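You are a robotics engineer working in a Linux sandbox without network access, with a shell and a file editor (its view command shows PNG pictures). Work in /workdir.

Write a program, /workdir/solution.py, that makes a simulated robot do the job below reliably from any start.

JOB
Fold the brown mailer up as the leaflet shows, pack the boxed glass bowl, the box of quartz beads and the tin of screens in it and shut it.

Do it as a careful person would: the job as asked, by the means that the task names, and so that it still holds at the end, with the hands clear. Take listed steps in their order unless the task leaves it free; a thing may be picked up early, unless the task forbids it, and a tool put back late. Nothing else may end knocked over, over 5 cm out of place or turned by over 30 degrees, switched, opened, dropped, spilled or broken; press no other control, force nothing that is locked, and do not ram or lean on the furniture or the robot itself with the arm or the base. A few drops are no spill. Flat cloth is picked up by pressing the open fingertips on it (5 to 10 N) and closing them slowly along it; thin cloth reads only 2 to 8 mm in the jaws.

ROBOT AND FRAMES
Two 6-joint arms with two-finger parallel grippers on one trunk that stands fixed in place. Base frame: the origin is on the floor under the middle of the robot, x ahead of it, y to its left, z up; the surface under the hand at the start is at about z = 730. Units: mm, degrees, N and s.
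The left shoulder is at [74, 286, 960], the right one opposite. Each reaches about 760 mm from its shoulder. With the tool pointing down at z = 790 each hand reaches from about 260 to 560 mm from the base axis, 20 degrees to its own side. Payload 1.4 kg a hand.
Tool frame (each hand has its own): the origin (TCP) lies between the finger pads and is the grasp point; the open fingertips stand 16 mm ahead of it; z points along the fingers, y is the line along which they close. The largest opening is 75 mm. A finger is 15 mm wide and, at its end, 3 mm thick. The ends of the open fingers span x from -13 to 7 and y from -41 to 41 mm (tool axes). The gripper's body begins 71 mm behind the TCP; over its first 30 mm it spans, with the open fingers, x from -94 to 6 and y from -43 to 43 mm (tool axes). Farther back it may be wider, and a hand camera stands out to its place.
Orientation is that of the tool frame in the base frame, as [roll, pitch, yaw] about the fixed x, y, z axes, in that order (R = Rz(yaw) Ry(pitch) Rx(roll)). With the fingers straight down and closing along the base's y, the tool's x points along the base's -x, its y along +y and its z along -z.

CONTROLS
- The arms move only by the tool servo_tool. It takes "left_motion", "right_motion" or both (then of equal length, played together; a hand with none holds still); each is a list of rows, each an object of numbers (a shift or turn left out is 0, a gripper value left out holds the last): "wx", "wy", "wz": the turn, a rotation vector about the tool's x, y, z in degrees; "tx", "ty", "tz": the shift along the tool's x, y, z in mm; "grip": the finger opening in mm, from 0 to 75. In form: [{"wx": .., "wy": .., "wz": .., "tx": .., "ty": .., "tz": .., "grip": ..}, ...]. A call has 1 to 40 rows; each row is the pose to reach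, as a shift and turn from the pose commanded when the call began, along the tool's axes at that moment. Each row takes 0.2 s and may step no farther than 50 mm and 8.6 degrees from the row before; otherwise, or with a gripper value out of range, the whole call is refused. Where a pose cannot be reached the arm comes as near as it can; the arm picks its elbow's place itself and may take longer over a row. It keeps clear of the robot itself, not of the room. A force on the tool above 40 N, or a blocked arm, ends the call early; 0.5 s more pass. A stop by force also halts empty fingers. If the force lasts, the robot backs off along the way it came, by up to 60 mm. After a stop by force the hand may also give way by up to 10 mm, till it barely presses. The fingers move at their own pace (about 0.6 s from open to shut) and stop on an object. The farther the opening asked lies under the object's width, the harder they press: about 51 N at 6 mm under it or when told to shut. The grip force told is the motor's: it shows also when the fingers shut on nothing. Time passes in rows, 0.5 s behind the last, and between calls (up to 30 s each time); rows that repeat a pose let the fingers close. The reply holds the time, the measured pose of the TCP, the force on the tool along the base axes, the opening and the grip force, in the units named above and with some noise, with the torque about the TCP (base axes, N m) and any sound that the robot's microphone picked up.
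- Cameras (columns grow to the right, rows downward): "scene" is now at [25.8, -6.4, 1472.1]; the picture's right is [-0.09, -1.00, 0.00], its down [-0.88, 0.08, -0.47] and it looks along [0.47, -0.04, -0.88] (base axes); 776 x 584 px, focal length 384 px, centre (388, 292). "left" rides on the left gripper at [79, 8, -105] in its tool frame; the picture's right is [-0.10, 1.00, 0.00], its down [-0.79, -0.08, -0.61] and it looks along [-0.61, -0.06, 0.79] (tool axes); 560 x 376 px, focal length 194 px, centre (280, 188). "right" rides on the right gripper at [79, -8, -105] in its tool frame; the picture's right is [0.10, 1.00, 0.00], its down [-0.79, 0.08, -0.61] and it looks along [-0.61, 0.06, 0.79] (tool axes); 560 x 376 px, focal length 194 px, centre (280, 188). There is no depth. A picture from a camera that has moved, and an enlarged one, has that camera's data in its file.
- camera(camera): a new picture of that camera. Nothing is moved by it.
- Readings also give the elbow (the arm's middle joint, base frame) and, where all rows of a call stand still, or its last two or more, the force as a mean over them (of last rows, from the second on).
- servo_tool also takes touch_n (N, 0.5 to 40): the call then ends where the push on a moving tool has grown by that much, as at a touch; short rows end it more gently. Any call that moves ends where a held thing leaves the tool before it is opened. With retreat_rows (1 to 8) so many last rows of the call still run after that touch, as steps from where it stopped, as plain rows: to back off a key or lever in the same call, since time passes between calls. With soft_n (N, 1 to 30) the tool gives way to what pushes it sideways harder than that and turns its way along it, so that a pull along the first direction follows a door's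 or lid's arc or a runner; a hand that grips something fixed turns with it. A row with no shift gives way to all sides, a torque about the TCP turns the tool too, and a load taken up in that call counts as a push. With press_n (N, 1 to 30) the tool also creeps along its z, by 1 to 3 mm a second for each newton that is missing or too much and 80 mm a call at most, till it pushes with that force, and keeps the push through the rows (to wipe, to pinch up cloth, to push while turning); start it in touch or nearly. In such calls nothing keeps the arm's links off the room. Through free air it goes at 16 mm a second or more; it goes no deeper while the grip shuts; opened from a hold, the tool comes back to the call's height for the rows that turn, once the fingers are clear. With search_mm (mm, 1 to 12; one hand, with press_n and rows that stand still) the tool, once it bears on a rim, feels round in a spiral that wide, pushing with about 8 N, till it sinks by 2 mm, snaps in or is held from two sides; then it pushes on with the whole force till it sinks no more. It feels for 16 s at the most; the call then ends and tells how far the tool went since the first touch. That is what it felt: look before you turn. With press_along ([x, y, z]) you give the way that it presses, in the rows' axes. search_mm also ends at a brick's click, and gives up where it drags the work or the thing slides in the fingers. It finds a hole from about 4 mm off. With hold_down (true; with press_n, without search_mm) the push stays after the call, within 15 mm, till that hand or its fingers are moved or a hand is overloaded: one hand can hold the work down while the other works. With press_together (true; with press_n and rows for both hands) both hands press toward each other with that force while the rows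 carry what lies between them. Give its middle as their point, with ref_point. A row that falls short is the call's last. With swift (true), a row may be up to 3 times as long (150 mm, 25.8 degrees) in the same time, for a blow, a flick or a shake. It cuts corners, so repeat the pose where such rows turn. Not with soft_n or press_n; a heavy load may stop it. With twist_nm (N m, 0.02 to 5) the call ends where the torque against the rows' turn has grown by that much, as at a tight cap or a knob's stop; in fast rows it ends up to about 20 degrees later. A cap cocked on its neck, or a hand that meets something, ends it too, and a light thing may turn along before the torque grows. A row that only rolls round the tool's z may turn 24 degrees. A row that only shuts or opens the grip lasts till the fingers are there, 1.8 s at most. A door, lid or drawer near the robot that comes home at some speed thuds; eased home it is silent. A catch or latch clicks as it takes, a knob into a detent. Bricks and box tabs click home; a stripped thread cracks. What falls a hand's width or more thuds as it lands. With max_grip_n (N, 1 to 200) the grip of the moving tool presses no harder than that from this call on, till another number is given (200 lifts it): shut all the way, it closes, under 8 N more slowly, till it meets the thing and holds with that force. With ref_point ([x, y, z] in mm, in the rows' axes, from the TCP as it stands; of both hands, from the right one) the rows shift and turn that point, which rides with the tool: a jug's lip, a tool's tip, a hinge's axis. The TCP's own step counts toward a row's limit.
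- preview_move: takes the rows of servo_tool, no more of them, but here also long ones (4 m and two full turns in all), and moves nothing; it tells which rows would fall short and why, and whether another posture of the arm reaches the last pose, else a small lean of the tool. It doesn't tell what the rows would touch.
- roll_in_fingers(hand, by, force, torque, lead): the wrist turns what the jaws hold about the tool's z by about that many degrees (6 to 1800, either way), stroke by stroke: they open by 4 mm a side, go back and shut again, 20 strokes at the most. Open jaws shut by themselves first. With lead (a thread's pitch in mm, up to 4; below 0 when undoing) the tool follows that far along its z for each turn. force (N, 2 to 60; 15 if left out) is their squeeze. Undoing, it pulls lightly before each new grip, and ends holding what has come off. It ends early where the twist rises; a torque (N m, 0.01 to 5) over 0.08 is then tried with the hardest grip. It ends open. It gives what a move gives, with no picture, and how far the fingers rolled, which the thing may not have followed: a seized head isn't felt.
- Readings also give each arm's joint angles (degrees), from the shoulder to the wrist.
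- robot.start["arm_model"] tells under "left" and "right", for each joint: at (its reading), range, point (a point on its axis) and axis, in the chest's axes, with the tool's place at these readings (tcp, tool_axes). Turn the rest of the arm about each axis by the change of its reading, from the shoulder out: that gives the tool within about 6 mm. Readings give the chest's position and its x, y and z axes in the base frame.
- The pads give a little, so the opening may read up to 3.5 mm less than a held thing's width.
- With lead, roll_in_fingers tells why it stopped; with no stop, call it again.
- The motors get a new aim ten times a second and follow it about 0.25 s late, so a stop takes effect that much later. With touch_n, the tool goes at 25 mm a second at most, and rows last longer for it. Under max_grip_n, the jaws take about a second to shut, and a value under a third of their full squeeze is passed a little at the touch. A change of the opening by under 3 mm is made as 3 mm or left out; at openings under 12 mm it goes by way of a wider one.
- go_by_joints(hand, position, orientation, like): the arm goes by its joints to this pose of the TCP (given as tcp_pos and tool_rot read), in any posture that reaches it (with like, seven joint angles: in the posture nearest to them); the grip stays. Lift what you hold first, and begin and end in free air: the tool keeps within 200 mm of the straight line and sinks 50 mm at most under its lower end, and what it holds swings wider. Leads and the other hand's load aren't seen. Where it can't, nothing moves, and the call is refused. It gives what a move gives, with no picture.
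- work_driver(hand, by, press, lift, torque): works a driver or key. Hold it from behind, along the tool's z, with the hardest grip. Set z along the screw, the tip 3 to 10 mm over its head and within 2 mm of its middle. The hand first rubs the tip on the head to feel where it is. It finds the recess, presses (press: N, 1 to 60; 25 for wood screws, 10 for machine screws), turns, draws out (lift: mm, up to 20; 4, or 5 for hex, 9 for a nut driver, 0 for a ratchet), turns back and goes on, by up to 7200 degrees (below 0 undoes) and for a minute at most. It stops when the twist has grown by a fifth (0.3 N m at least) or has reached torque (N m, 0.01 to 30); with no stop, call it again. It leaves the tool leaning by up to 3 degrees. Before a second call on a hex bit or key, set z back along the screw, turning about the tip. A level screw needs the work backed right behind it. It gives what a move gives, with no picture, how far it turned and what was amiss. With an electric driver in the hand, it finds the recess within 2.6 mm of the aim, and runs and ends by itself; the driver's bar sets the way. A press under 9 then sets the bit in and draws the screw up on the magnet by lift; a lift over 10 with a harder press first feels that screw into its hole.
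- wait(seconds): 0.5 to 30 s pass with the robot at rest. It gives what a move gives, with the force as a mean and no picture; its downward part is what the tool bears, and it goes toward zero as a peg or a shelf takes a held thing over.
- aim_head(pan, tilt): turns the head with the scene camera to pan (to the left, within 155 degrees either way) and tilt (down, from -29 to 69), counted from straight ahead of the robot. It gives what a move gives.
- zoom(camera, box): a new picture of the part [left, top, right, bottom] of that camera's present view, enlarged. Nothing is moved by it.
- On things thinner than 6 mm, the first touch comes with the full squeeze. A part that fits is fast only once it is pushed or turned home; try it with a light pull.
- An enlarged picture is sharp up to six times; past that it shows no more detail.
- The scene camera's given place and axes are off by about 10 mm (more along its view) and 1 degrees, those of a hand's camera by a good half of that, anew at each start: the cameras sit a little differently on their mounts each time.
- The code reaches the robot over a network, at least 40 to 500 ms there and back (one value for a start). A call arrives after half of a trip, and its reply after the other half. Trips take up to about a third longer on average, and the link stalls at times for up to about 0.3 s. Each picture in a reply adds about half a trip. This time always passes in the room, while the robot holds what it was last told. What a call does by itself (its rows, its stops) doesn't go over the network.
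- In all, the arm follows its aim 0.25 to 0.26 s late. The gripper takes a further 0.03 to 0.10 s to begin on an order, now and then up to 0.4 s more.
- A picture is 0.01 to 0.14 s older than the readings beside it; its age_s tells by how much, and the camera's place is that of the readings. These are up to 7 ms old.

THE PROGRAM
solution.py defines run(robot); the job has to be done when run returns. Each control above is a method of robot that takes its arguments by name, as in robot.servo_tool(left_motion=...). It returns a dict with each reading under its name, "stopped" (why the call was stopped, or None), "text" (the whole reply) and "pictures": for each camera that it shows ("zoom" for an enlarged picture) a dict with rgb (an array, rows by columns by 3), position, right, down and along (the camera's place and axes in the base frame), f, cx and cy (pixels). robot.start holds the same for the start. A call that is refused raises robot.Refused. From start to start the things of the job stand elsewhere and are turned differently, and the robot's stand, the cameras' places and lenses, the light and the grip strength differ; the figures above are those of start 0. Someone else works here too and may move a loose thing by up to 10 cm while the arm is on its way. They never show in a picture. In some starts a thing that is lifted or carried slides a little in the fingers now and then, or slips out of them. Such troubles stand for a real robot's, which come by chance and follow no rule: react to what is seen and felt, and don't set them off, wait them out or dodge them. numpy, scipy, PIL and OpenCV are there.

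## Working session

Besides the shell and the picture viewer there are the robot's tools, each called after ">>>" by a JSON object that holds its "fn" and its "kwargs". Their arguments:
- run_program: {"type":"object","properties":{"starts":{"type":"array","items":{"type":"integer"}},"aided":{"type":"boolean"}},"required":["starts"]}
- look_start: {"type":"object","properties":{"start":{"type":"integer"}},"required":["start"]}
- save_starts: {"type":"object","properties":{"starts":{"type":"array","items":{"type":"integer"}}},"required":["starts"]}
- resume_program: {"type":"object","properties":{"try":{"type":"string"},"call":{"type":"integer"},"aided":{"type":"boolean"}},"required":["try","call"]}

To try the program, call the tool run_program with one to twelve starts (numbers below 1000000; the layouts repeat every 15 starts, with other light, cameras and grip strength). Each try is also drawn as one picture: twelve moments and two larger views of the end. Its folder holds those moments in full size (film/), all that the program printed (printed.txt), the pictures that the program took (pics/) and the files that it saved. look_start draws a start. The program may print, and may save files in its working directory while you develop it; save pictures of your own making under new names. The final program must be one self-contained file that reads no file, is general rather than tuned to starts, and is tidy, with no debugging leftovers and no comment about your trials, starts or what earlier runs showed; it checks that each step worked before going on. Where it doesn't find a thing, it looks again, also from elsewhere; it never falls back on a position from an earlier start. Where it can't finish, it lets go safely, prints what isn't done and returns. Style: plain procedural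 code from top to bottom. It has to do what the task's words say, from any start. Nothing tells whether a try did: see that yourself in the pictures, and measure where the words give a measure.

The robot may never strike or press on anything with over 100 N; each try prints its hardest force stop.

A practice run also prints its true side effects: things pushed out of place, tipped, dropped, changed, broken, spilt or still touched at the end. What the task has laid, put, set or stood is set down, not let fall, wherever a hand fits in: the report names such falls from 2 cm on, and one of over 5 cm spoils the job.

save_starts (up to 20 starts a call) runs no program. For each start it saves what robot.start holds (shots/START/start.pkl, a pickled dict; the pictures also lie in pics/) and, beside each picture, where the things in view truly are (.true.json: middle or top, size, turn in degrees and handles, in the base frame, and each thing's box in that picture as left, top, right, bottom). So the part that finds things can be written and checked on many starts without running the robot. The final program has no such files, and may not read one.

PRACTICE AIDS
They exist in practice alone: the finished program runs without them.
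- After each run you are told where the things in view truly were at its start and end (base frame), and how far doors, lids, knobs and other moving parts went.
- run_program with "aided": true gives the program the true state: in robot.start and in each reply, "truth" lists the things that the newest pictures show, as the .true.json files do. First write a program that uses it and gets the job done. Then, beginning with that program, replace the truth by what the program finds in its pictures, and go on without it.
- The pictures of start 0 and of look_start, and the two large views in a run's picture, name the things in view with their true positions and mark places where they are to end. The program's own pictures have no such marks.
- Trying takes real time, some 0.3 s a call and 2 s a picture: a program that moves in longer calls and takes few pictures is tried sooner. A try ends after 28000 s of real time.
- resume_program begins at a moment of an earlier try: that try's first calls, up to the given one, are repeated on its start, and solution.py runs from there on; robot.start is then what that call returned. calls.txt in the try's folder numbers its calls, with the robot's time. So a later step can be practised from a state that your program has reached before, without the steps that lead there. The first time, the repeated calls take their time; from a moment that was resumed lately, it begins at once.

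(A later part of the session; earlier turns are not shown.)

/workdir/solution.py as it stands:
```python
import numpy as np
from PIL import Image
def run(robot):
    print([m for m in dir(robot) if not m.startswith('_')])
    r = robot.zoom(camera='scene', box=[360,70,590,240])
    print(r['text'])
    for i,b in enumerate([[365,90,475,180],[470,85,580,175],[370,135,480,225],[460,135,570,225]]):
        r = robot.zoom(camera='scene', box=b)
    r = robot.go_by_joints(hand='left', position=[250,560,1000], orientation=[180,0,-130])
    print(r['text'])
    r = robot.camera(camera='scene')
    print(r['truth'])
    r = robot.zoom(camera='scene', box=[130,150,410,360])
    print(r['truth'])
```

```bash
cd /workdir; ls -R runs/002_start9; cat runs/002_start9/calls.txt; head -c 2500 runs/002_start9/printed.txt; python3 -c "
from PIL import Image; import glob
for f in sorted(glob.glob('runs/002_start9/pics/*.png')): print(f, Image.open(f).size)"
```

```text
runs/002_start9:
calls.txt
film
film.png
pics
printed.txt
solution.py

runs/002_start9/film:
00_0s.png
01_0s.png
02_0s.png
03_3s.png
04_3s.png
05_3s.png
06_3s.png
07_3s.png
08_3s.png
09_3s.png
10_3s.png
11_3s.png

runs/002_start9/pics:
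000_left.json
000_left.png
000_right.json
000_right.png
000_scene.json
000_scene.png
001_zoom.json
001_zoom.png
002_zoom.json
002_zoom.png
003_zoom.json
003_zoom.png
004_zoom.json
004_zoom.png
005_zoom.json
005_zoom.png
007_scene.json
007_scene.png
008_zoom.json
008_zoom.png
1 0.1 s zoom
2 0.2 s zoom
3 0.4 s zoom
4 0.6 s zoom
5 0.7 s zoom
6 2.4 s go_by_joints
7 2.5 s camera
8 2.7 s zoom
['Refused', 'start']
3.37 times; it has an f, cx and cy of its own
clock: 2.4
left_tcp_pos: [251.1, 560.1, 998.6]
left_tool_rot: [179.9, 0.1, -129.9]
left_ft_force: [-0.3, -1.8, -3.3]
left_torque: [0.01, -0.03, 0.05]
left_width: 75.0
left_gripper_force: 0.1
left_joint angles: [-53.2, 21.3, 0.0, 74.9, 83.7, 90.1, -3.0]
left_elbow: [129.1, 393.0, 1205.9]
right_tcp_pos: [275.4, -441.7, 1007.2]
right_tool_rot: [-179.4, 0.0, 179.7]
right_ft_force: [-0.4, -0.5, -1.4]
right_torque: [-0.01, 0.0, 0.0]
right_width: 75.0
right_gripper_force: 0.0
right_joint angles: [-28.4, 5.0, 0.0, 93.2, 81.4, 90.6, -28.1]
right_elbow: [97.9, -320.1, 1223.0]
chest position: [0.1, 0.0, 960.0]
chest axes: [[1.0, 0.0002, 0.0], [-0.0002, 1.0, 0.0], [0.0, 0.0, 1.0]]
head pan, tilt: [-0.4, 61.9]
[{'name': 'brown mailer', 'centre': [451.0, 237.0, 731.0], 'size': [196.0, 123.0, 3.0], 'yaw': -93.0, 'tilt': 0, 'foot_top_z': [730.0, 733.0]}, {'name': 'boxed glass bowl', 'centre': [376.0, -42.0, 742.0], 'size': [62.0, 38.0, 24.0], 'yaw': -32.0, 'tilt': 0, 'foot_top_z': [730.0, 754.0]}, {'name': 'brown mailer inside', 'top': [455.0, 237.0, 733.0], 'size': [152.0, 96.0], 'yaw': -93.0}, {'name': 'box of quartz beads', 'centre': [403.0, -247.0, 739.0], 'size': [50.0, 36.0, 18.0], 'yaw': -117.0, 'tilt': 0, 'foot_top_z': [730.0, 748.0]}, {'name': 'tin of screens', 'centre': [445.0, -167.0, 739.0], 'size': [44.0, 44.0, 17.0], 'yaw':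 -58.0, 'tilt': 0, 'foot_top_z': [730.0, 747.0]}, {'name': 'brown mailer left front ear', 'centre': [365.0, 363.0, 731.0], 'handles': [[370.0, 385.0, 731.0]], 'moves': 'turns', 'axis': [1.0, -0.05, 0.0], 'pivot': [361.0, 336.0, 731.0], 'now': -0.0, 'shut_open': [90.0, 0.0]}, {'name': 'brown mailer left inner wall', 'centre': [460.0, 436.0, 731.0], 'handles': [[461.0, 459.0, 731.0]], 'moves': 'turns', 'axis': [1.0, -0.05, 0.0], 'pivot': [458.0, 405.0, 731.0], 'now': 0.0, 'shut_open': [90.0, 0.0]}, {'name': 'brown mailer left wall top', 'centre': [458.0, 401.0, 731.0], 'moves': 'turns', 'axis': [1.0, -0.05, 0.0], 'pivot': [458.0, 398.0, 731.0], 'now': 0.0, 'shut_open': [90.0, 0.0]}, {'name': 'brown mailer left outer wall', 'centre': [457.0, 367.0, 731.0], 'moves': 'turns', 'axis': [1.0, -0.05, 0.0], 'pivot': [455.0, 335.0, 731.0], 'now': 0.0, 'shut_open': [90.0, 0.0]}, {'name': 'brown mailer front wall', 'centre': [358.0, 241.0, 731.0], 'moves': 'turns', 'axis': [0.05, 1.0, 0.0], 'pivot': [389.0, 240.0, 731.0], 'now': 0.0, 'shut_open': [90.0, 0.0]}]
[{'name': 'brown mailer', runs/002_start9/pics/000_left.png (560, 376)
runs/002_start9/pics/000_right.png (560, 376)
runs/002_start9/pics/000_scene.png (776, 584)
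runs/002_start9/pics/001_zoom.png (776, 584)
runs/002_start9/pics/002_zoom.png (776, 584)
runs/002_start9/pics/003_zoom.png (776, 584)
runs/002_start9/pics/004_zoom.png (776, 584)
runs/002_start9/pics/005_zoom.png (776, 584)
runs/002_start9/pics/007_scene.png (776, 584)
runs/002_start9/pics/008_zoom.png (776, 584)
```

View /workdir/runs/002_start9/pics/001_zoom.png

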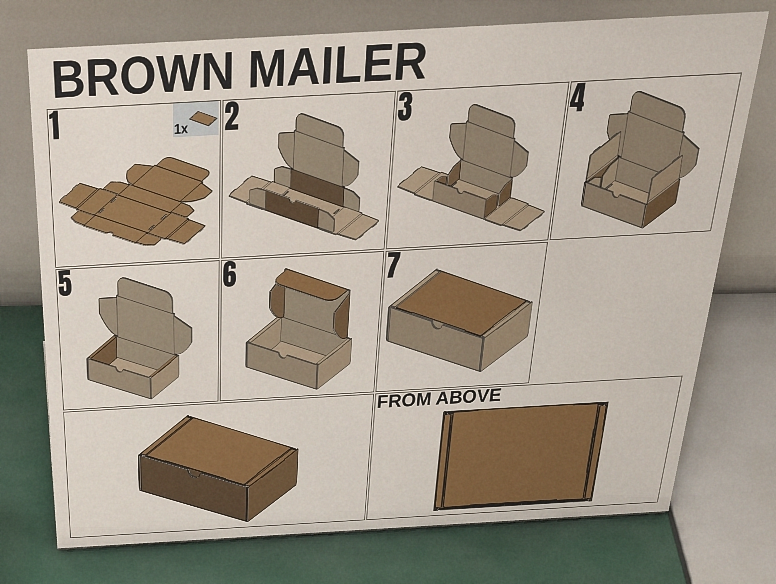

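```bash
cd /workdir; python3 -c "
from PIL import Image
W=Image.new('RGB',(776*2,584*2))
for i in range(4):
    W.paste(Image.open(f'runs/002_start9/pics/00{i+2}_zoom.png'),((i%2)*776,(i//2)*584))
W.save('/tmp/a.png')"
```

```text
(no output)
```

View /tmp/a.png

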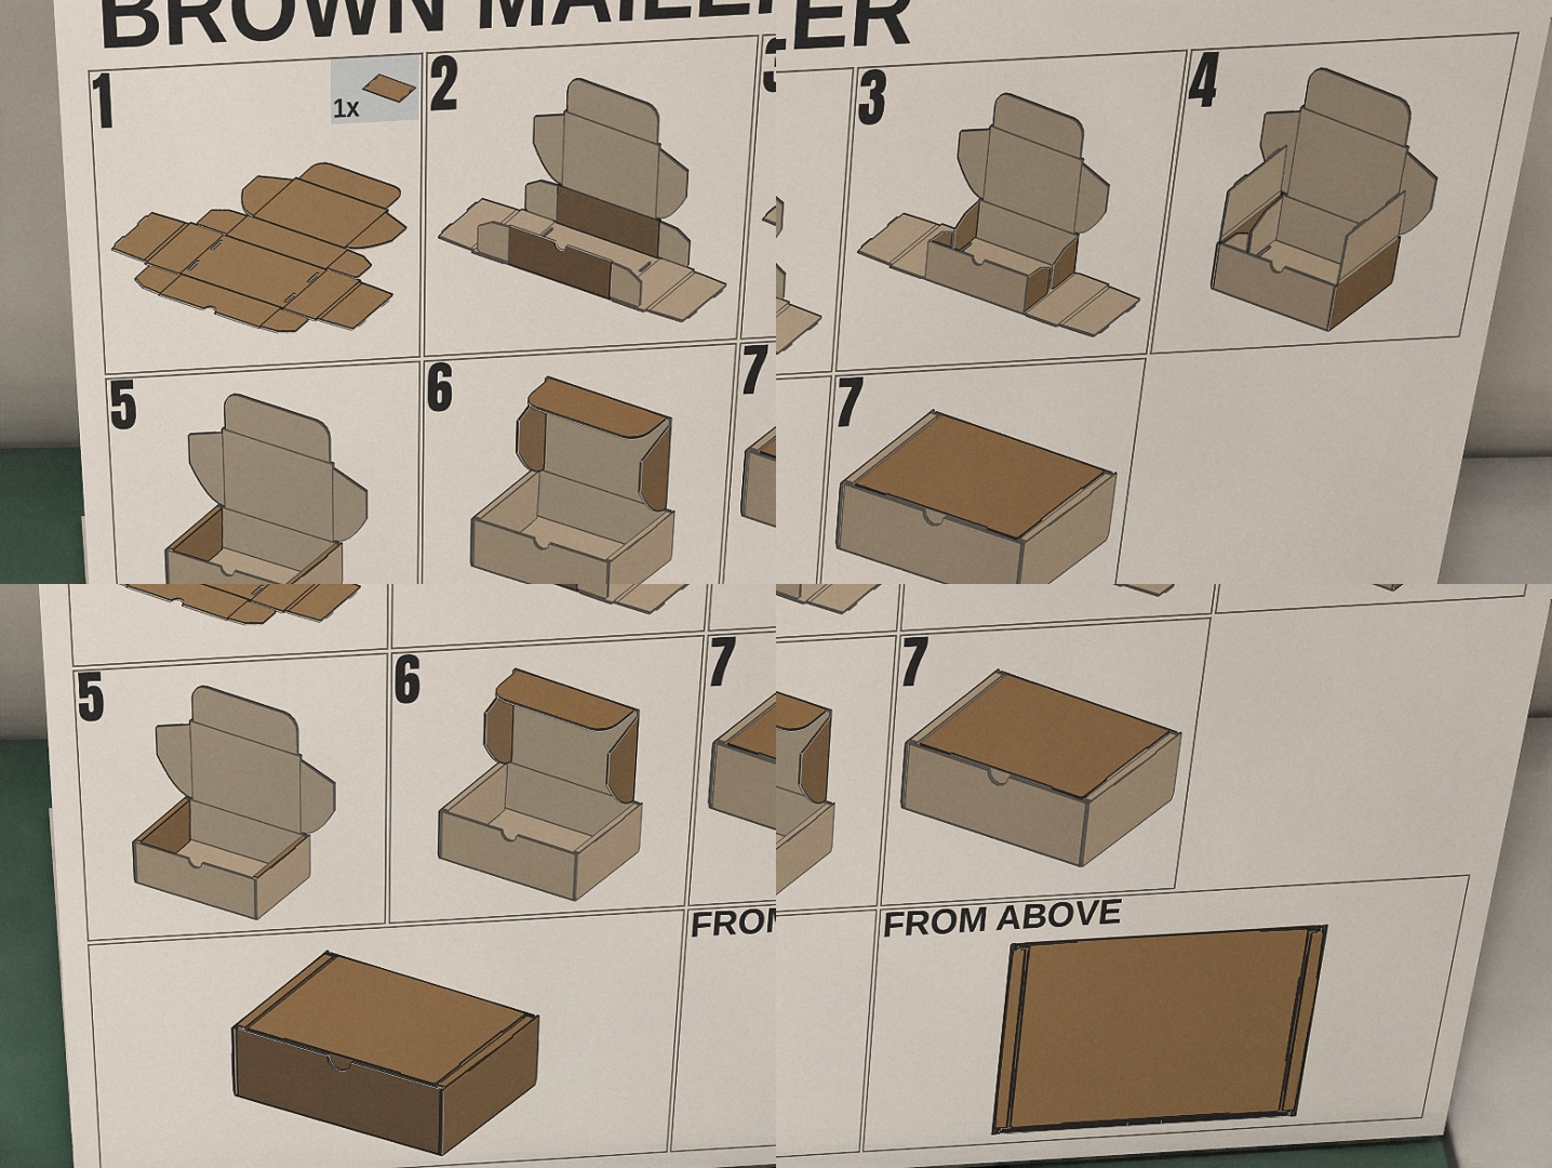

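View /workdir/runs/002_start9/pics/008_zoom.png

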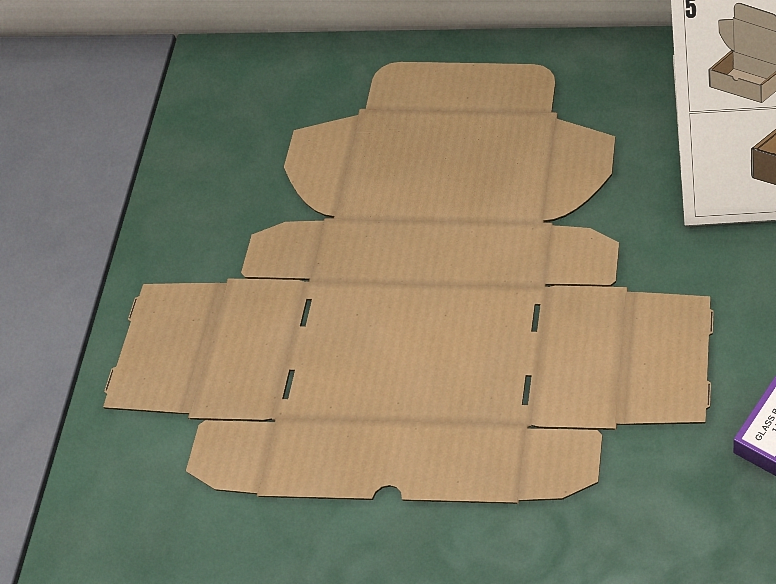

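View /workdir/runs/002_start9/film.png

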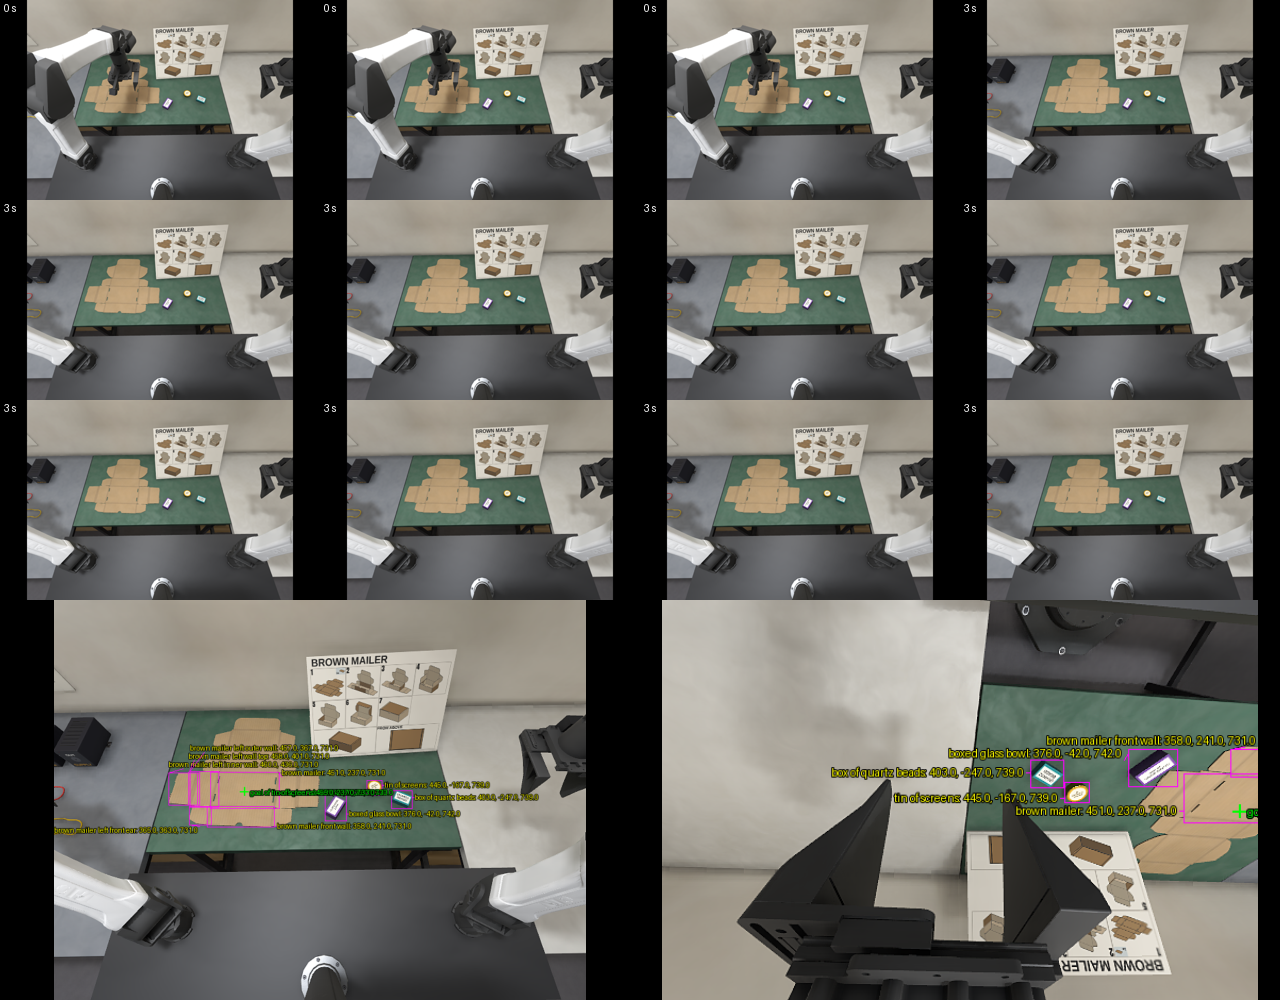

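```bash
cd /workdir; cat runs/002_start9/pics/008_zoom.json; python3 - <<'EOF'
import json,numpy as np,cv2
from scipy.spatial.transform import Rotation as Ro
c=json.load(open('runs/002_start9/pics/008_zoom.json'))
im=cv2.imread('runs/002_start9/pics/008_zoom.png')
R=np.array([c['right'],c['down'],c['along']]);p=np.array(c['position'])
s=2
X,Y=np.meshgrid(np.arange(330,-150,-1/s),np.arange(260,-260,-1/s),indexing='ij')
a=np.radians(-3)
P=np.stack([451+X*np.cos(a)-Y*np.sin(a),237+X*np.sin(a)+Y*np.cos(a),0*X+733],-1)
q=(P-p)@R.T
o=cv2.remap(im,(q[...,0]/q[...,2]*c['f']+c['cx']).astype('f4'),(q[...,1]/q[...,2]*c['f']+c['cy']).astype('f4'),cv2.INTER_CUBIC)
cv2.imwrite('/tmp/a.png',o)
EOF
for s in 4 6 7; do python3 -c "
import json,numpy as np
d={}
for c in ['scene','left','right']:
    for t in json.load(open('/workdir/shots/$s/pics/000_%s.true.json'%c))['things']: d[t['name']]=t
m=d['brown mailer'];a=np.radians(m['yaw']+90);R=np.array([[np.cos(a),np.sin(a),0],[-np.sin(a),np.cos(a),0],[0,0,1]])
f=lambda p:np.round(R@(np.array(p)-m['centre']),1)
for n,t in d.items():
    if 'pivot' in t: print(n,f(t['centre']),f(t['pivot']),np.round(R@t['axis'],2),[f(h) for h in t.get('handles',[])],t['shut_open'])
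"; done
```

```text
{"position": [25.6, -0.5, 1474.1], "right": [-0.0077, -1.0, 0.0], "down": [-0.8818, 0.0068, -0.4716], "along": [0.4716, -0.0036, -0.8818], "f": 1091.4, "cx": 715.0, "cy": 394.5, "age_s": 0.044}brown mailer left outer wall [ -0.2 130.4   0. ] [-0.1 98.1  0. ] [ 0.99 -0.    0.  ] [] [90.0, 0.0]
brown mailer left back ear [ 92.1 122.5   0. ] [94.2 94.8  0. ] [ 0.99 -0.    0.  ] [array([ 88.5, 144.6,   0. ])] [90.0, 0.0]
brown mailer back wall [92.3  0.2  0. ] [60.9  0.5  0. ] [-0.   -0.99  0.  ] [] [90.0, 0.0]
brown mailer left wall top [  0.4 165.3   0. ] [1.000e-01 1.617e+02 0.000e+00] [ 0.99 -0.    0.  ] [] [90.0, 0.0]
brown mailer left inner wall [1.000e-01 1.998e+02 0.000e+00] [  0.6 168.9   0. ] [ 0.99 -0.    0.  ] [array([  0.5, 223.1,   0. ])] [90.0, 0.0]
brown mailer left front ear [-91.6 122.6   0. ] [-93.6  96.1   0. ] [ 0.99 -0.    0.  ] [array([-87.1, 144.9,   0. ])] [90.0, 0.0]
brown mailer front wall [-92.8   0.7   0. ] [-61.4   0.3   0. ] [0.   0.99 0.  ] [] [90.0, 0.0]
brown mailer left lid wing [186.1 109.7   0. ] [182.9  87.1   0. ] [ 0.99 -0.    0.  ] [array([198.6, 132. ,   0. ])] [90.0, 0.0]
brown mailer lid [183.7  -0.2   0. ] [124.5   0.3   0. ] [-0.   -0.99  0.  ] [] [90.0, 0.0]
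brown mailer right back ear [  91.1 -121.8    0. ] [ 93.1 -95.2   0. ] [-0.99  0.    0.  ] [array([  86.6, -144. ,    0. ])] [90.0, 0.0]
brown mailer right outer wall [  -1.2 -130.     0. ] [ -1.3 -97.7   0. ] [-0.99  0.    0.  ] [] [90.0, 0.0]
brown mailer back wall [93.4  0.9  0. ] [62.3  0.6  0. ] [ 0. -1.  0.] [] [90.0, 0.0]
brown mailer right outer wall [   1.7 -129.6    0. ] [  1.4 -98.5   0. ] [-1. -0.  0.] [] [90.0, 0.0]
brown mailer right back ear [  92.8 -121.5    0. ] [ 95.2 -93.7   0. ] [-1. -0.  0.] [array([  88.8, -143.3,    0. ])] [90.0, 0.0]
brown mailer front wall [-92.3   0.    0. ] [-61.3  -0.7   0. ] [-0.  1.  0.] [] [90.0, 0.0]
brown mailer right wall top [   1.6 -164.8    0. ] [   2.  -160.8    0. ] [-1. -0.  0.] [] [90.0, 0.0]
brown mailer lid [184.9   1.9   0. ] [124.6   1.1   0. ] [ 0. -1.  0.] [] [90.0, 0.0]
brown mailer right front ear [ -90.  -122.6    0. ] [-92.7 -95.3   0. ] [-1. -0.  0.] [array([ -86. , -145.1,    0. ])] [90.0, 0.0]
brown mailer left outer wall [ -0.6 130.6   0. ] [-0.4 98.4  0. ] [1. 0. 0.] [] [90.0, 0.0]
brown mailer left back ear [ 91.1 123.5   0. ] [93.7 96.2  0. ] [1. 0. 0.] [array([ 87., 145.,   0.])] [90.0, 0.0]
brown mailer right inner wall [   1.7 -198.9    0. ] [   1.4 -167.8    0. ] [-1. -0.  0.] [array([   1.7, -222. ,    0. ])] [90.0, 0.0]
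brown mailer right lid wing [ 186.2 -108.6    0. ] [184.3 -85.4   0. ] [-1. -0.  0.] [array([ 199.4, -130.9,    0. ])] [90.0, 0.0]
brown mailer right outer wall [  -0.5 -130.1    0. ] [ -0.6 -98.1   0. ] [-1.    0.01  0.  ] [] [90.0, 0.0]
brown mailer right front ear [ -92.8 -122.3    0. ] [-94.8 -94.4   0. ] [-1.    0.01  0.  ] [array([ -88. , -144.2,    0. ])] [90.0, 0.0]
brown mailer right wall top [  -1.2 -165.1    0. ] [  -0.4 -161.1    0. ] [-1.    0.01  0.  ] [] [90.0, 0.0]
brown mailer right inner wall [  -1.1 -199.2    0. ] [  -1.1 -168.1    0. ] [-1.    0.01  0.  ] [array([  -1.2, -222.2,    0. ])] [90.0, 0.0]
brown mailer front wall [-93.1   0.8   0. ] [-62.   -0.2   0. ] [0.01 1.   0.  ] [] [90.0, 0.0]
brown mailer right back ear [  91.3 -122.9    0. ] [ 93.4 -94.8   0. ] [-1.    0.01  0.  ] [array([  87.1, -145. ,    0. ])] [90.0, 0.0]
brown mailer back wall [93.   0.2  0. ] [61.   0.1  0. ] [-0.01 -1.    0.  ] [] [90.0, 0.0]
brown mailer right lid wing [ 185.  -110.6    0. ] [182.2 -87.7   0. ] [-1.    0.01  0.  ] [array([ 197.8, -133.2,    0. ])] [90.0, 0.0]
brown mailer left front ear [-91.3 122.9   0. ] [-93.4  94.8   0. ] [ 1.   -0.01  0.  ] [array([-88.1, 145. ,   0. ])] [90.0, 0.0]
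brown mailer left outer wall [  0.5 130.1   0. ] [-0.4 98.   0. ] [ 1.   -0.01  0.  ] [] [90.0, 0.0]
brown mailer lid [184.1  -0.6   0. ] [124.1  -0.7   0. ] [-0.01 -1.    0.  ] [] [90.0, 0.0]
```

View /tmp/a.png

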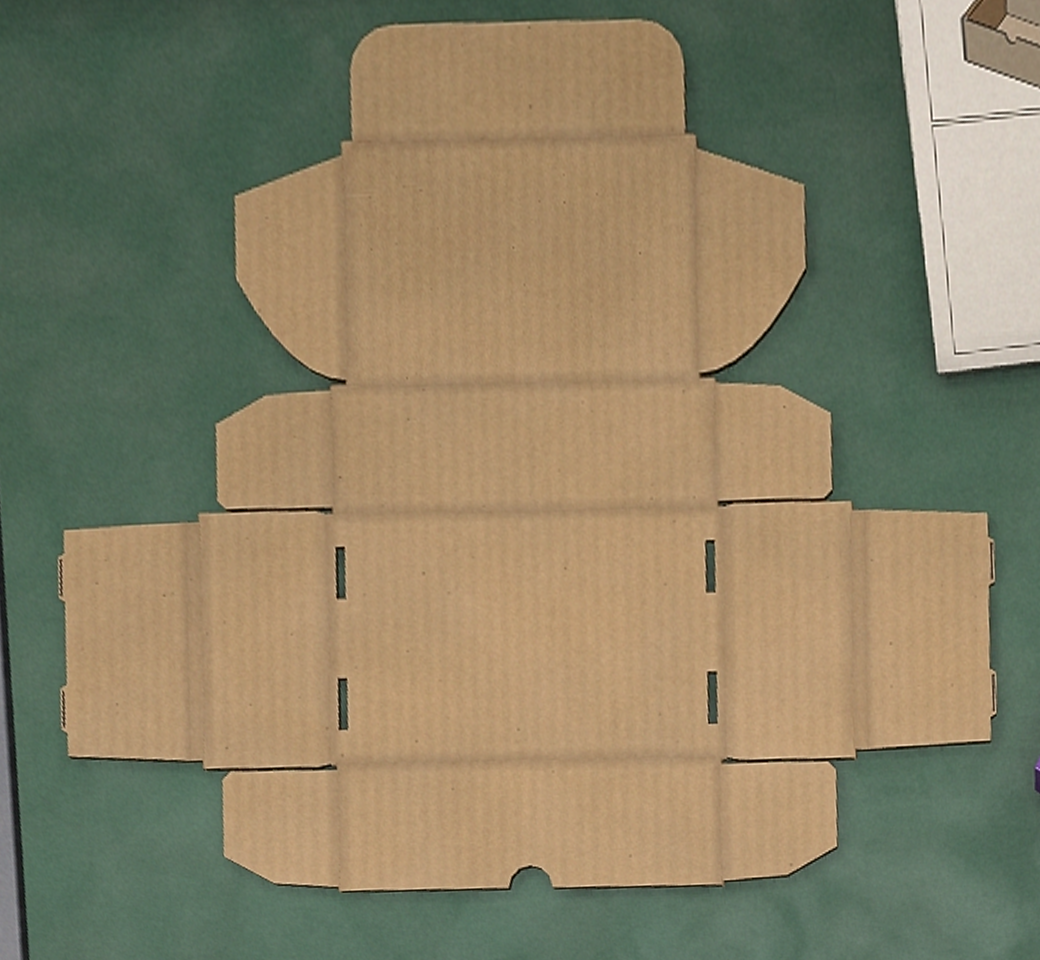

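```bash
cd /workdir; mkdir -p dev; cat > dev/kin.py <<'EOF'
import numpy as np, pickle
from scipy.spatial.transform import Rotation as Ro
from scipy.optimize import least_squares
np.set_printoptions(precision=1,suppress=True,linewidth=160)
ST=pickle.load(open('/workdir/shots/0/start.pkl','rb'))
J=[0,1,3,4,5,6]
def rot(ax,deg): 
    ax=np.asarray(ax,float); return Ro.from_rotvec(ax/np.linalg.norm(ax)*np.radians(deg)).as_matrix()
def fk(h,q,st=ST,pts=False):
    m=st['arm_model'][h]; R=np.eye(3); t=np.zeros(3); P=[]
    for k,j in enumerate(J):
        p=np.array(m['point'][j]); P.append(R@p+t+[0,0,960])
        Rj=rot(m['axis'][j],q[k]-m['at'][j])
        t=t+R@(p-Rj@p); R=R@Rj
    T=R@np.array(m['tcp'])+t+[0,0,960]; A=R@np.array(m['tool_axes']).T
    return (T,A,P) if pts else (T,A)
if __name__=='__main__':
    print(fk('left',[-53.2,21.3,74.9,83.7,90.1,-3.0]), Ro.from_matrix(fk('left',[-53.2,21.3,74.9,83.7,90.1,-3.0])[1]).as_euler('xyz',degrees=True))
    for h in ['left','right']:
        T,A,P=fk(h,[0,0,90,0,90,0],pts=True); print(h,T,A.round(3).tolist(),np.array(P))
EOF
python3 dev/kin.py
```

```text
(array([251. , 559.7, 998.7]), array([[-0.6, -0.8, -0. ],
       [-0.8,  0.6,  0. ],
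       [-0. ,  0. , -1. ]])) [ 179.9    0.1 -129.8]
left [ 565.3  300.  1240. ] [[-0.0, -0.0, 1.0], [0.0, 1.0, 0.0], [-1.0, 0.0, -0.0]] [[  60.   300.   919.1]
 [  80.   299.9  960. ]
 [  80.   300.  1224. ]
 [ 325.   300.  1284. ]
 [ 399.   300.1 1323.5]
 [ 434.3  300.1 1284.1]]
right [ 565.3 -300.  1239.9] [[0.0, -0.0, 1.0], [0.0, 1.0, 0.0], [-1.0, 0.0, 0.0]] [[  60.  -300.   919.1]
 [  80.  -300.   960. ]
 [  80.  -300.  1224. ]
 [ 325.  -300.  1284. ]
 [ 399.  -300.  1323.5]
 [ 434.3 -300.1 1283.9]]
```

```bash
cd /workdir; cat > dev/base.py <<'EOF'
import numpy as np, cv2, pickle, time, os
from scipy.spatial.transform import Rotation as Ro, Slerp
np.set_printoptions(precision=1,suppress=True,linewidth=200)
A=lambda *v: np.array(v,float)
def unit(v): v=np.asarray(v,float); return v/np.linalg.norm(v)
def rot(ax,deg): return Ro.from_rotvec(unit(ax)*np.radians(deg)).as_matrix()
def rpy(e): return Ro.from_euler('xyz',e,degrees=True).as_matrix()
def to_rpy(R): return Ro.from_matrix(R).as_euler('xyz',degrees=True).tolist()
def frame(z,x):
    z=unit(z); x=unit(np.asarray(x,float)-z*np.dot(x,z)); return np.array([x,np.cross(z,x),z]).T
EOF
cat dev/base.py > solution.py; cat >> solution.py <<'EOF'
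def zoom_at(robot,cam,P,mm,name='scene'):
    q=np.array([cam['right'],cam['down'],cam['along']])@(np.array(P)-cam['position'])
    u,v=q[:2]/q[2]*cam['f']+[cam['cx'],cam['cy']]; w=mm*cam['f']/q[2]
    return robot.zoom(camera=name,box=[u-w,v-w*.752,u+w,v+w*.752])
def run(robot):
    cam=robot.start['pictures']['scene']
    out=[]
    al=np.array(cam['along']); 
    # views: camera looks along tool -x/+x, and along tool y
    for P,R in [([420,0,1000],frame([0,-1,0],-al)),([420,0,1000],frame([0,-1,0],np.cross(al,[0,1,0])))]:
        P=A(*P)
        try:
            r=robot.go_by_joints(hand='left',position=P.tolist(),orientation=to_rpy(R))
        except robot.Refused as e:
            print(e); continue
        for g in (75,0):
            r=robot.servo_tool(left_motion=[{'grip':g}])
            print(list(r['pictures']))
            z=zoom_at(robot,cam,P-R[:,2]*60-R[:,0]*10,130)
            out.append((dict(r),dict(z)))
            z=zoom_at(robot,cam,P-R[:,2]*15-R[:,0]*5,60)
            out.append((dict(r),dict(z)))
    r=robot.camera(camera='left')
    pickle.dump(out,open('grip.pkl','wb'))
    print(os.getcwd(), os.listdir('.'), os.path.exists('/workdir/dev/base.py'))
EOF
```

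```text
(no output)
```

>>> {"fn": "run_program", "kwargs": {"starts": [9]}}

```text
start 9: the program ran to its end; ended at 5 s after 9 calls; force stops 0; side effects: none; picture: runs/003_start9/film.png
truly, at the start (base frame, mm): brown mailer middle [451.0, 237.0, 731.0], turned -93.0 degrees; boxed glass bowl middle [376.0, -42.0, 742.0], turned -32.0 degrees; brown mailer inside top [455.0, 237.0, 733.0], turned -93.0 degrees; box of quartz beads middle [403.0, -247.0, 739.0], turned -117.0 degrees; tin of screens middle [445.0, -167.0, 739.0], turned -58.0 degrees; brown mailer right front ear middle [353.0, 119.0, 731.0], turned to -0.0 degrees (shut 90.0, open 0.0); brown mailer front wall middle [358.0, 241.0, 731.0], turned to 0.0 degrees (shut 90.0, open 0.0); brown mailer right outer wall middle [445.0, 107.0, 731.0], turned to 0.0 degrees (shut 90.0, open 0.0); brown mailer right wall top middle [443.0, 72.0, 731.0], turned to 0.0 degrees (shut 90.0, open 0.0); brown mailer right inner wall middle [442.0, 38.0, 731.0], turned to 0.0 degrees (shut 90.0, open 0.0); brown mailer right back ear middle [537.0, 110.0, 731.0], turned to 0.0 degrees (shut 90.0, open 0.0); brown mailer back wall middle [544.0, 233.0, 731.0], turned to -0.0 degrees (shut 90.0, open 0.0); brown mailer left front ear middle [365.0, 363.0, 731.0], turned to -0.0 degrees (shut 90.0, open 0.0); brown mailer left outer wall middle [457.0, 367.0, 731.0], turned to 0.0 degrees (shut 90.0, open 0.0); brown mailer left wall top middle [458.0, 401.0, 731.0], turned to 0.0 degrees (shut 90.0, open 0.0); brown mailer left back ear middle [548.0, 355.0, 731.0], turned to 0.0 degrees (shut 90.0, open 0.0)
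truly, at the end (base frame, mm): brown mailer middle [451.0, 237.0, 731.0], turned -93.0 degrees; boxed glass bowl middle [376.0, -42.0, 742.0], turned -32.0 degrees; brown mailer inside top [455.0, 237.0, 733.0], turned -93.0 degrees; box of quartz beads middle [403.0, -247.0, 739.0], turned -117.0 degrees; tin of screens middle [445.0, -167.0, 739.0], turned -58.0 degrees; brown mailer right inner wall middle [442.0, 38.0, 731.0], turned to 0.0 degrees (shut 90.0, open 0.0); brown mailer right wall top middle [443.0, 72.0, 731.0], turned to 0.0 degrees (shut 90.0, open 0.0); brown mailer right outer wall middle [445.0, 107.0, 731.0], turned to 0.0 degrees (shut 90.0, open 0.0); brown mailer right front ear middle [353.0, 119.0, 731.0], turned to -0.0 degrees (shut 90.0, open 0.0); brown mailer right back ear middle [537.0, 110.0, 731.0], turned to 0.0 degrees (shut 90.0, open 0.0); mailer leaflet middle [672.0, -179.0, 863.0], turned -87.0 degrees; brown mailer right lid wing middle [631.0, 118.0, 731.0], turned to 0.0 degrees (shut 90.0, open 0.0); brown mailer front wall middle [358.0, 241.0, 731.0], turned to 0.0 degrees (shut 90.0, open 0.0); brown mailer back wall middle [544.0, 233.0, 731.0], turned to -0.0 degrees (shut 90.0, open 0.0); brown mailer lid middle [635.0, 228.0, 731.0], turned to -0.0 degrees (shut 90.0, open 0.0)
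truly, parts that move: brown mailer right front ear turns from 90 (shut) to 0 (open) degrees: -0 at the start, -0 to -0 on the way, -0 at the end; brown mailer front wall turns from 90 (shut) to 0 (open) degrees: 0 at the start, 0 to 0 on the way, 0 at the end; brown mailer right outer wall turns from 90 (shut) to 0 (open) degrees: 0 at the start, 0 to 0 on the way, 0 at the end; brown mailer right wall top turns from 90 (shut) to 0 (open) degrees: 0 at the start, 0 to 0 on the way, 0 at the end; brown mailer right inner wall turns from 90 (shut) to 0 (open) degrees: 0 at the start, 0 to 0 on the way, 0 at the end; brown mailer right back ear turns from 90 (shut) to 0 (open) degrees: 0 at the start, 0 to 0 on the way, 0 at the end; brown mailer back wall turns from 90 (shut) to 0 (open) degrees: -0 at the start, -0 to -0 on the way, -0 at the end; brown mailer left front ear turns from 90 (shut) to 0 (open) degrees: -0 at the start, -0 to -0 on the way, -0 at the end
it found no way there; nothing moved
[]
[]
/workdir/runs/003_start9 ['.link', 'grip.pkl', 'solution.py', 'printed.txt', 'pics'] True
```

```bash
cd /workdir; cat > dev/mont.py <<'EOF'
import sys,glob
from PIL import Image, ImageDraw
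# mont.py cols width files...
cols=int(sys.argv[1]); w=int(sys.argv[2]); fs=sys.argv[3:]
h=int(w*584/776)
W=Image.new('RGB',(cols*w,((len(fs)+cols-1)//cols)*h))
for i,f in enumerate(fs):
    im=Image.open(f).convert('RGB'); im.thumbnail((w,h),Image.LANCZOS) if im.size[0]>w else None
    ImageDraw.Draw(im).text((3,3),f.split('/')[-1],fill=(255,255,0))
    W.paste(im,((i%cols)*w,(i//cols)*h))
W.save('/tmp/a.png')
EOF
ls runs/003_start9/pics; python3 dev/mont.py 2 776 runs/003_start9/pics/*zoom.png
```

```text
000_left.json
000_left.png
000_right.json
000_right.png
000_scene.json
000_scene.png
004_zoom.json
004_zoom.png
005_zoom.json
005_zoom.png
007_zoom.json
007_zoom.png
008_zoom.json
008_zoom.png
009_left.json
009_left.png
```

View /tmp/a.png

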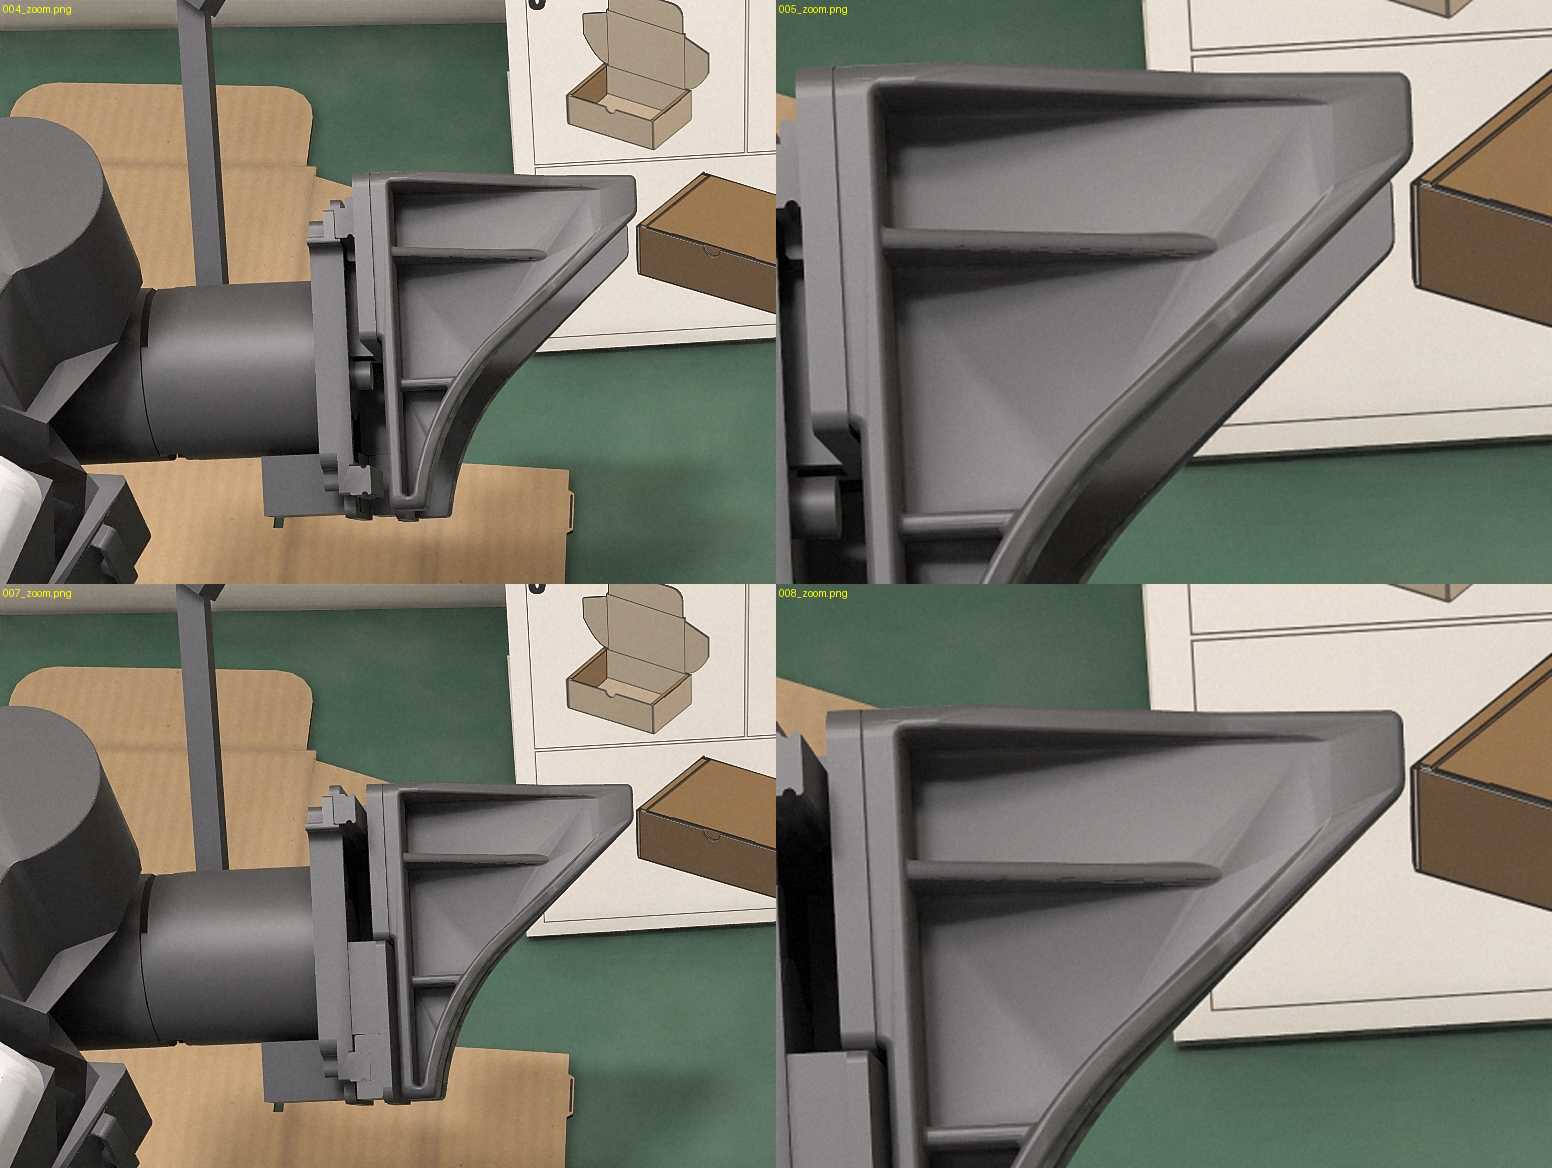

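```bash
cd /workdir; python3 - <<'EOF'
s=open('solution.py').read()
s=s.replace("[([420,0,1000],frame([0,-1,0],-al)),([420,0,1000],frame([0,-1,0],np.cross(al,[0,1,0])))]","[([350,0,950],frame([0,-1,0],al)),([400,0,950],frame([0.6,-1,0.3],al))]")
s=s.replace("P-R[:,2]*60-R[:,0]*10,130","P-R[:,2]*80-R[:,0]*30,150").replace("R[:,0]*5,60","R[:,0]*5,80")
open('solution.py','w').write(s)
EOF
```

```text
(no output)
```

>>> {"fn": "run_program", "kwargs": {"starts": [9], "aided": true}}

```text
start 9: the program ran to its end; ended at 5 s after 9 calls; force stops 0; side effects: none; picture: runs/004_start9/film.png
truly, at the start (base frame, mm): brown mailer middle [451.0, 237.0, 731.0], turned -93.0 degrees; boxed glass bowl middle [376.0, -42.0, 742.0], turned -32.0 degrees; brown mailer inside top [455.0, 237.0, 733.0], turned -93.0 degrees; box of quartz beads middle [403.0, -247.0, 739.0], turned -117.0 degrees; tin of screens middle [445.0, -167.0, 739.0], turned -58.0 degrees; brown mailer right front ear middle [353.0, 119.0, 731.0], turned to -0.0 degrees (shut 90.0, open 0.0); brown mailer front wall middle [358.0, 241.0, 731.0], turned to 0.0 degrees (shut 90.0, open 0.0); brown mailer right outer wall middle [445.0, 107.0, 731.0], turned to 0.0 degrees (shut 90.0, open 0.0); brown mailer right wall top middle [443.0, 72.0, 731.0], turned to 0.0 degrees (shut 90.0, open 0.0); brown mailer right inner wall middle [442.0, 38.0, 731.0], turned to 0.0 degrees (shut 90.0, open 0.0); brown mailer right back ear middle [537.0, 110.0, 731.0], turned to 0.0 degrees (shut 90.0, open 0.0); brown mailer back wall middle [544.0, 233.0, 731.0], turned to -0.0 degrees (shut 90.0, open 0.0); brown mailer left front ear middle [365.0, 363.0, 731.0], turned to -0.0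 degrees (shut 90.0, open 0.0); brown mailer left outer wall middle [457.0, 367.0, 731.0], turned to 0.0 degrees (shut 90.0, open 0.0); brown mailer left wall top middle [458.0, 401.0, 731.0], turned to 0.0 degrees (shut 90.0, open 0.0); brown mailer left back ear middle [548.0, 355.0, 731.0], turned to 0.0 degrees (shut 90.0, open 0.0)
truly, at the end (base frame, mm): brown mailer middle [451.0, 237.0, 731.0], turned -93.0 degrees; boxed glass bowl middle [376.0, -42.0, 742.0], turned -32.0 degrees; brown mailer inside top [455.0, 237.0, 733.0], turned -93.0 degrees; box of quartz beads middle [403.0, -247.0, 739.0], turned -117.0 degrees; tin of screens middle [445.0, -167.0, 739.0], turned -58.0 degrees; brown mailer right inner wall middle [442.0, 38.0, 731.0], turned to 0.0 degrees (shut 90.0, open 0.0); brown mailer right wall top middle [443.0, 72.0, 731.0], turned to 0.0 degrees (shut 90.0, open 0.0); brown mailer right front ear middle [353.0, 119.0, 731.0], turned to -0.0 degrees (shut 90.0, open 0.0); brown mailer right outer wall middle [445.0, 107.0, 731.0], turned to 0.0 degrees (shut 90.0, open 0.0); brown mailer right back ear middle [537.0, 110.0, 731.0], turned to 0.0 degrees (shut 90.0, open 0.0); brown mailer front wall middle [358.0, 241.0, 731.0], turned to 0.0 degrees (shut 90.0, open 0.0); brown mailer back wall middle [544.0, 233.0, 731.0], turned to -0.0 degrees (shut 90.0, open 0.0); brown mailer right lid wing middle [631.0, 118.0, 731.0], turned to 0.0 degrees (shut 90.0, open 0.0); mailer leaflet middle [672.0, -179.0, 863.0], turned -87.0 degrees; brown mailer left front ear middle [365.0, 363.0, 731.0], turned to -0.0 degrees (shut 90.0, open 0.0); brown mailer lid middle [635.0, 228.0, 731.0], turned to -0.0 degrees (shut 90.0, open 0.0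)
truly, parts that move: brown mailer right front ear turns from 90 (shut) to 0 (open) degrees: -0 at the start, -0 to -0 on the way, -0 at the end; brown mailer front wall turns from 90 (shut) to 0 (open) degrees: 0 at the start, 0 to 0 on the way, 0 at the end; brown mailer right outer wall turns from 90 (shut) to 0 (open) degrees: 0 at the start, 0 to 0 on the way, 0 at the end; brown mailer right wall top turns from 90 (shut) to 0 (open) degrees: 0 at the start, 0 to 0 on the way, 0 at the end; brown mailer right inner wall turns from 90 (shut) to 0 (open) degrees: 0 at the start, 0 to 0 on the way, 0 at the end; brown mailer right back ear turns from 90 (shut) to 0 (open) degrees: 0 at the start, 0 to 0 on the way, 0 at the end; brown mailer back wall turns from 90 (shut) to 0 (open) degrees: -0 at the start, -0 to -0 on the way, -0 at the end; brown mailer left front ear turns from 90 (shut) to 0 (open) degrees: -0 at the start, -0 to -0 on the way, -0 at the end
[]
[]
it found no way there; nothing moved
/workdir/runs/004_start9 ['.link', 'grip.pkl', 'solution.py', 'printed.txt', 'pics'] True
```

```bash
cd /workdir; python3 dev/mont.py 2 776 $(ls runs/004_start9/pics/*zoom.png | head -4)
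```

```text
(no output)
```

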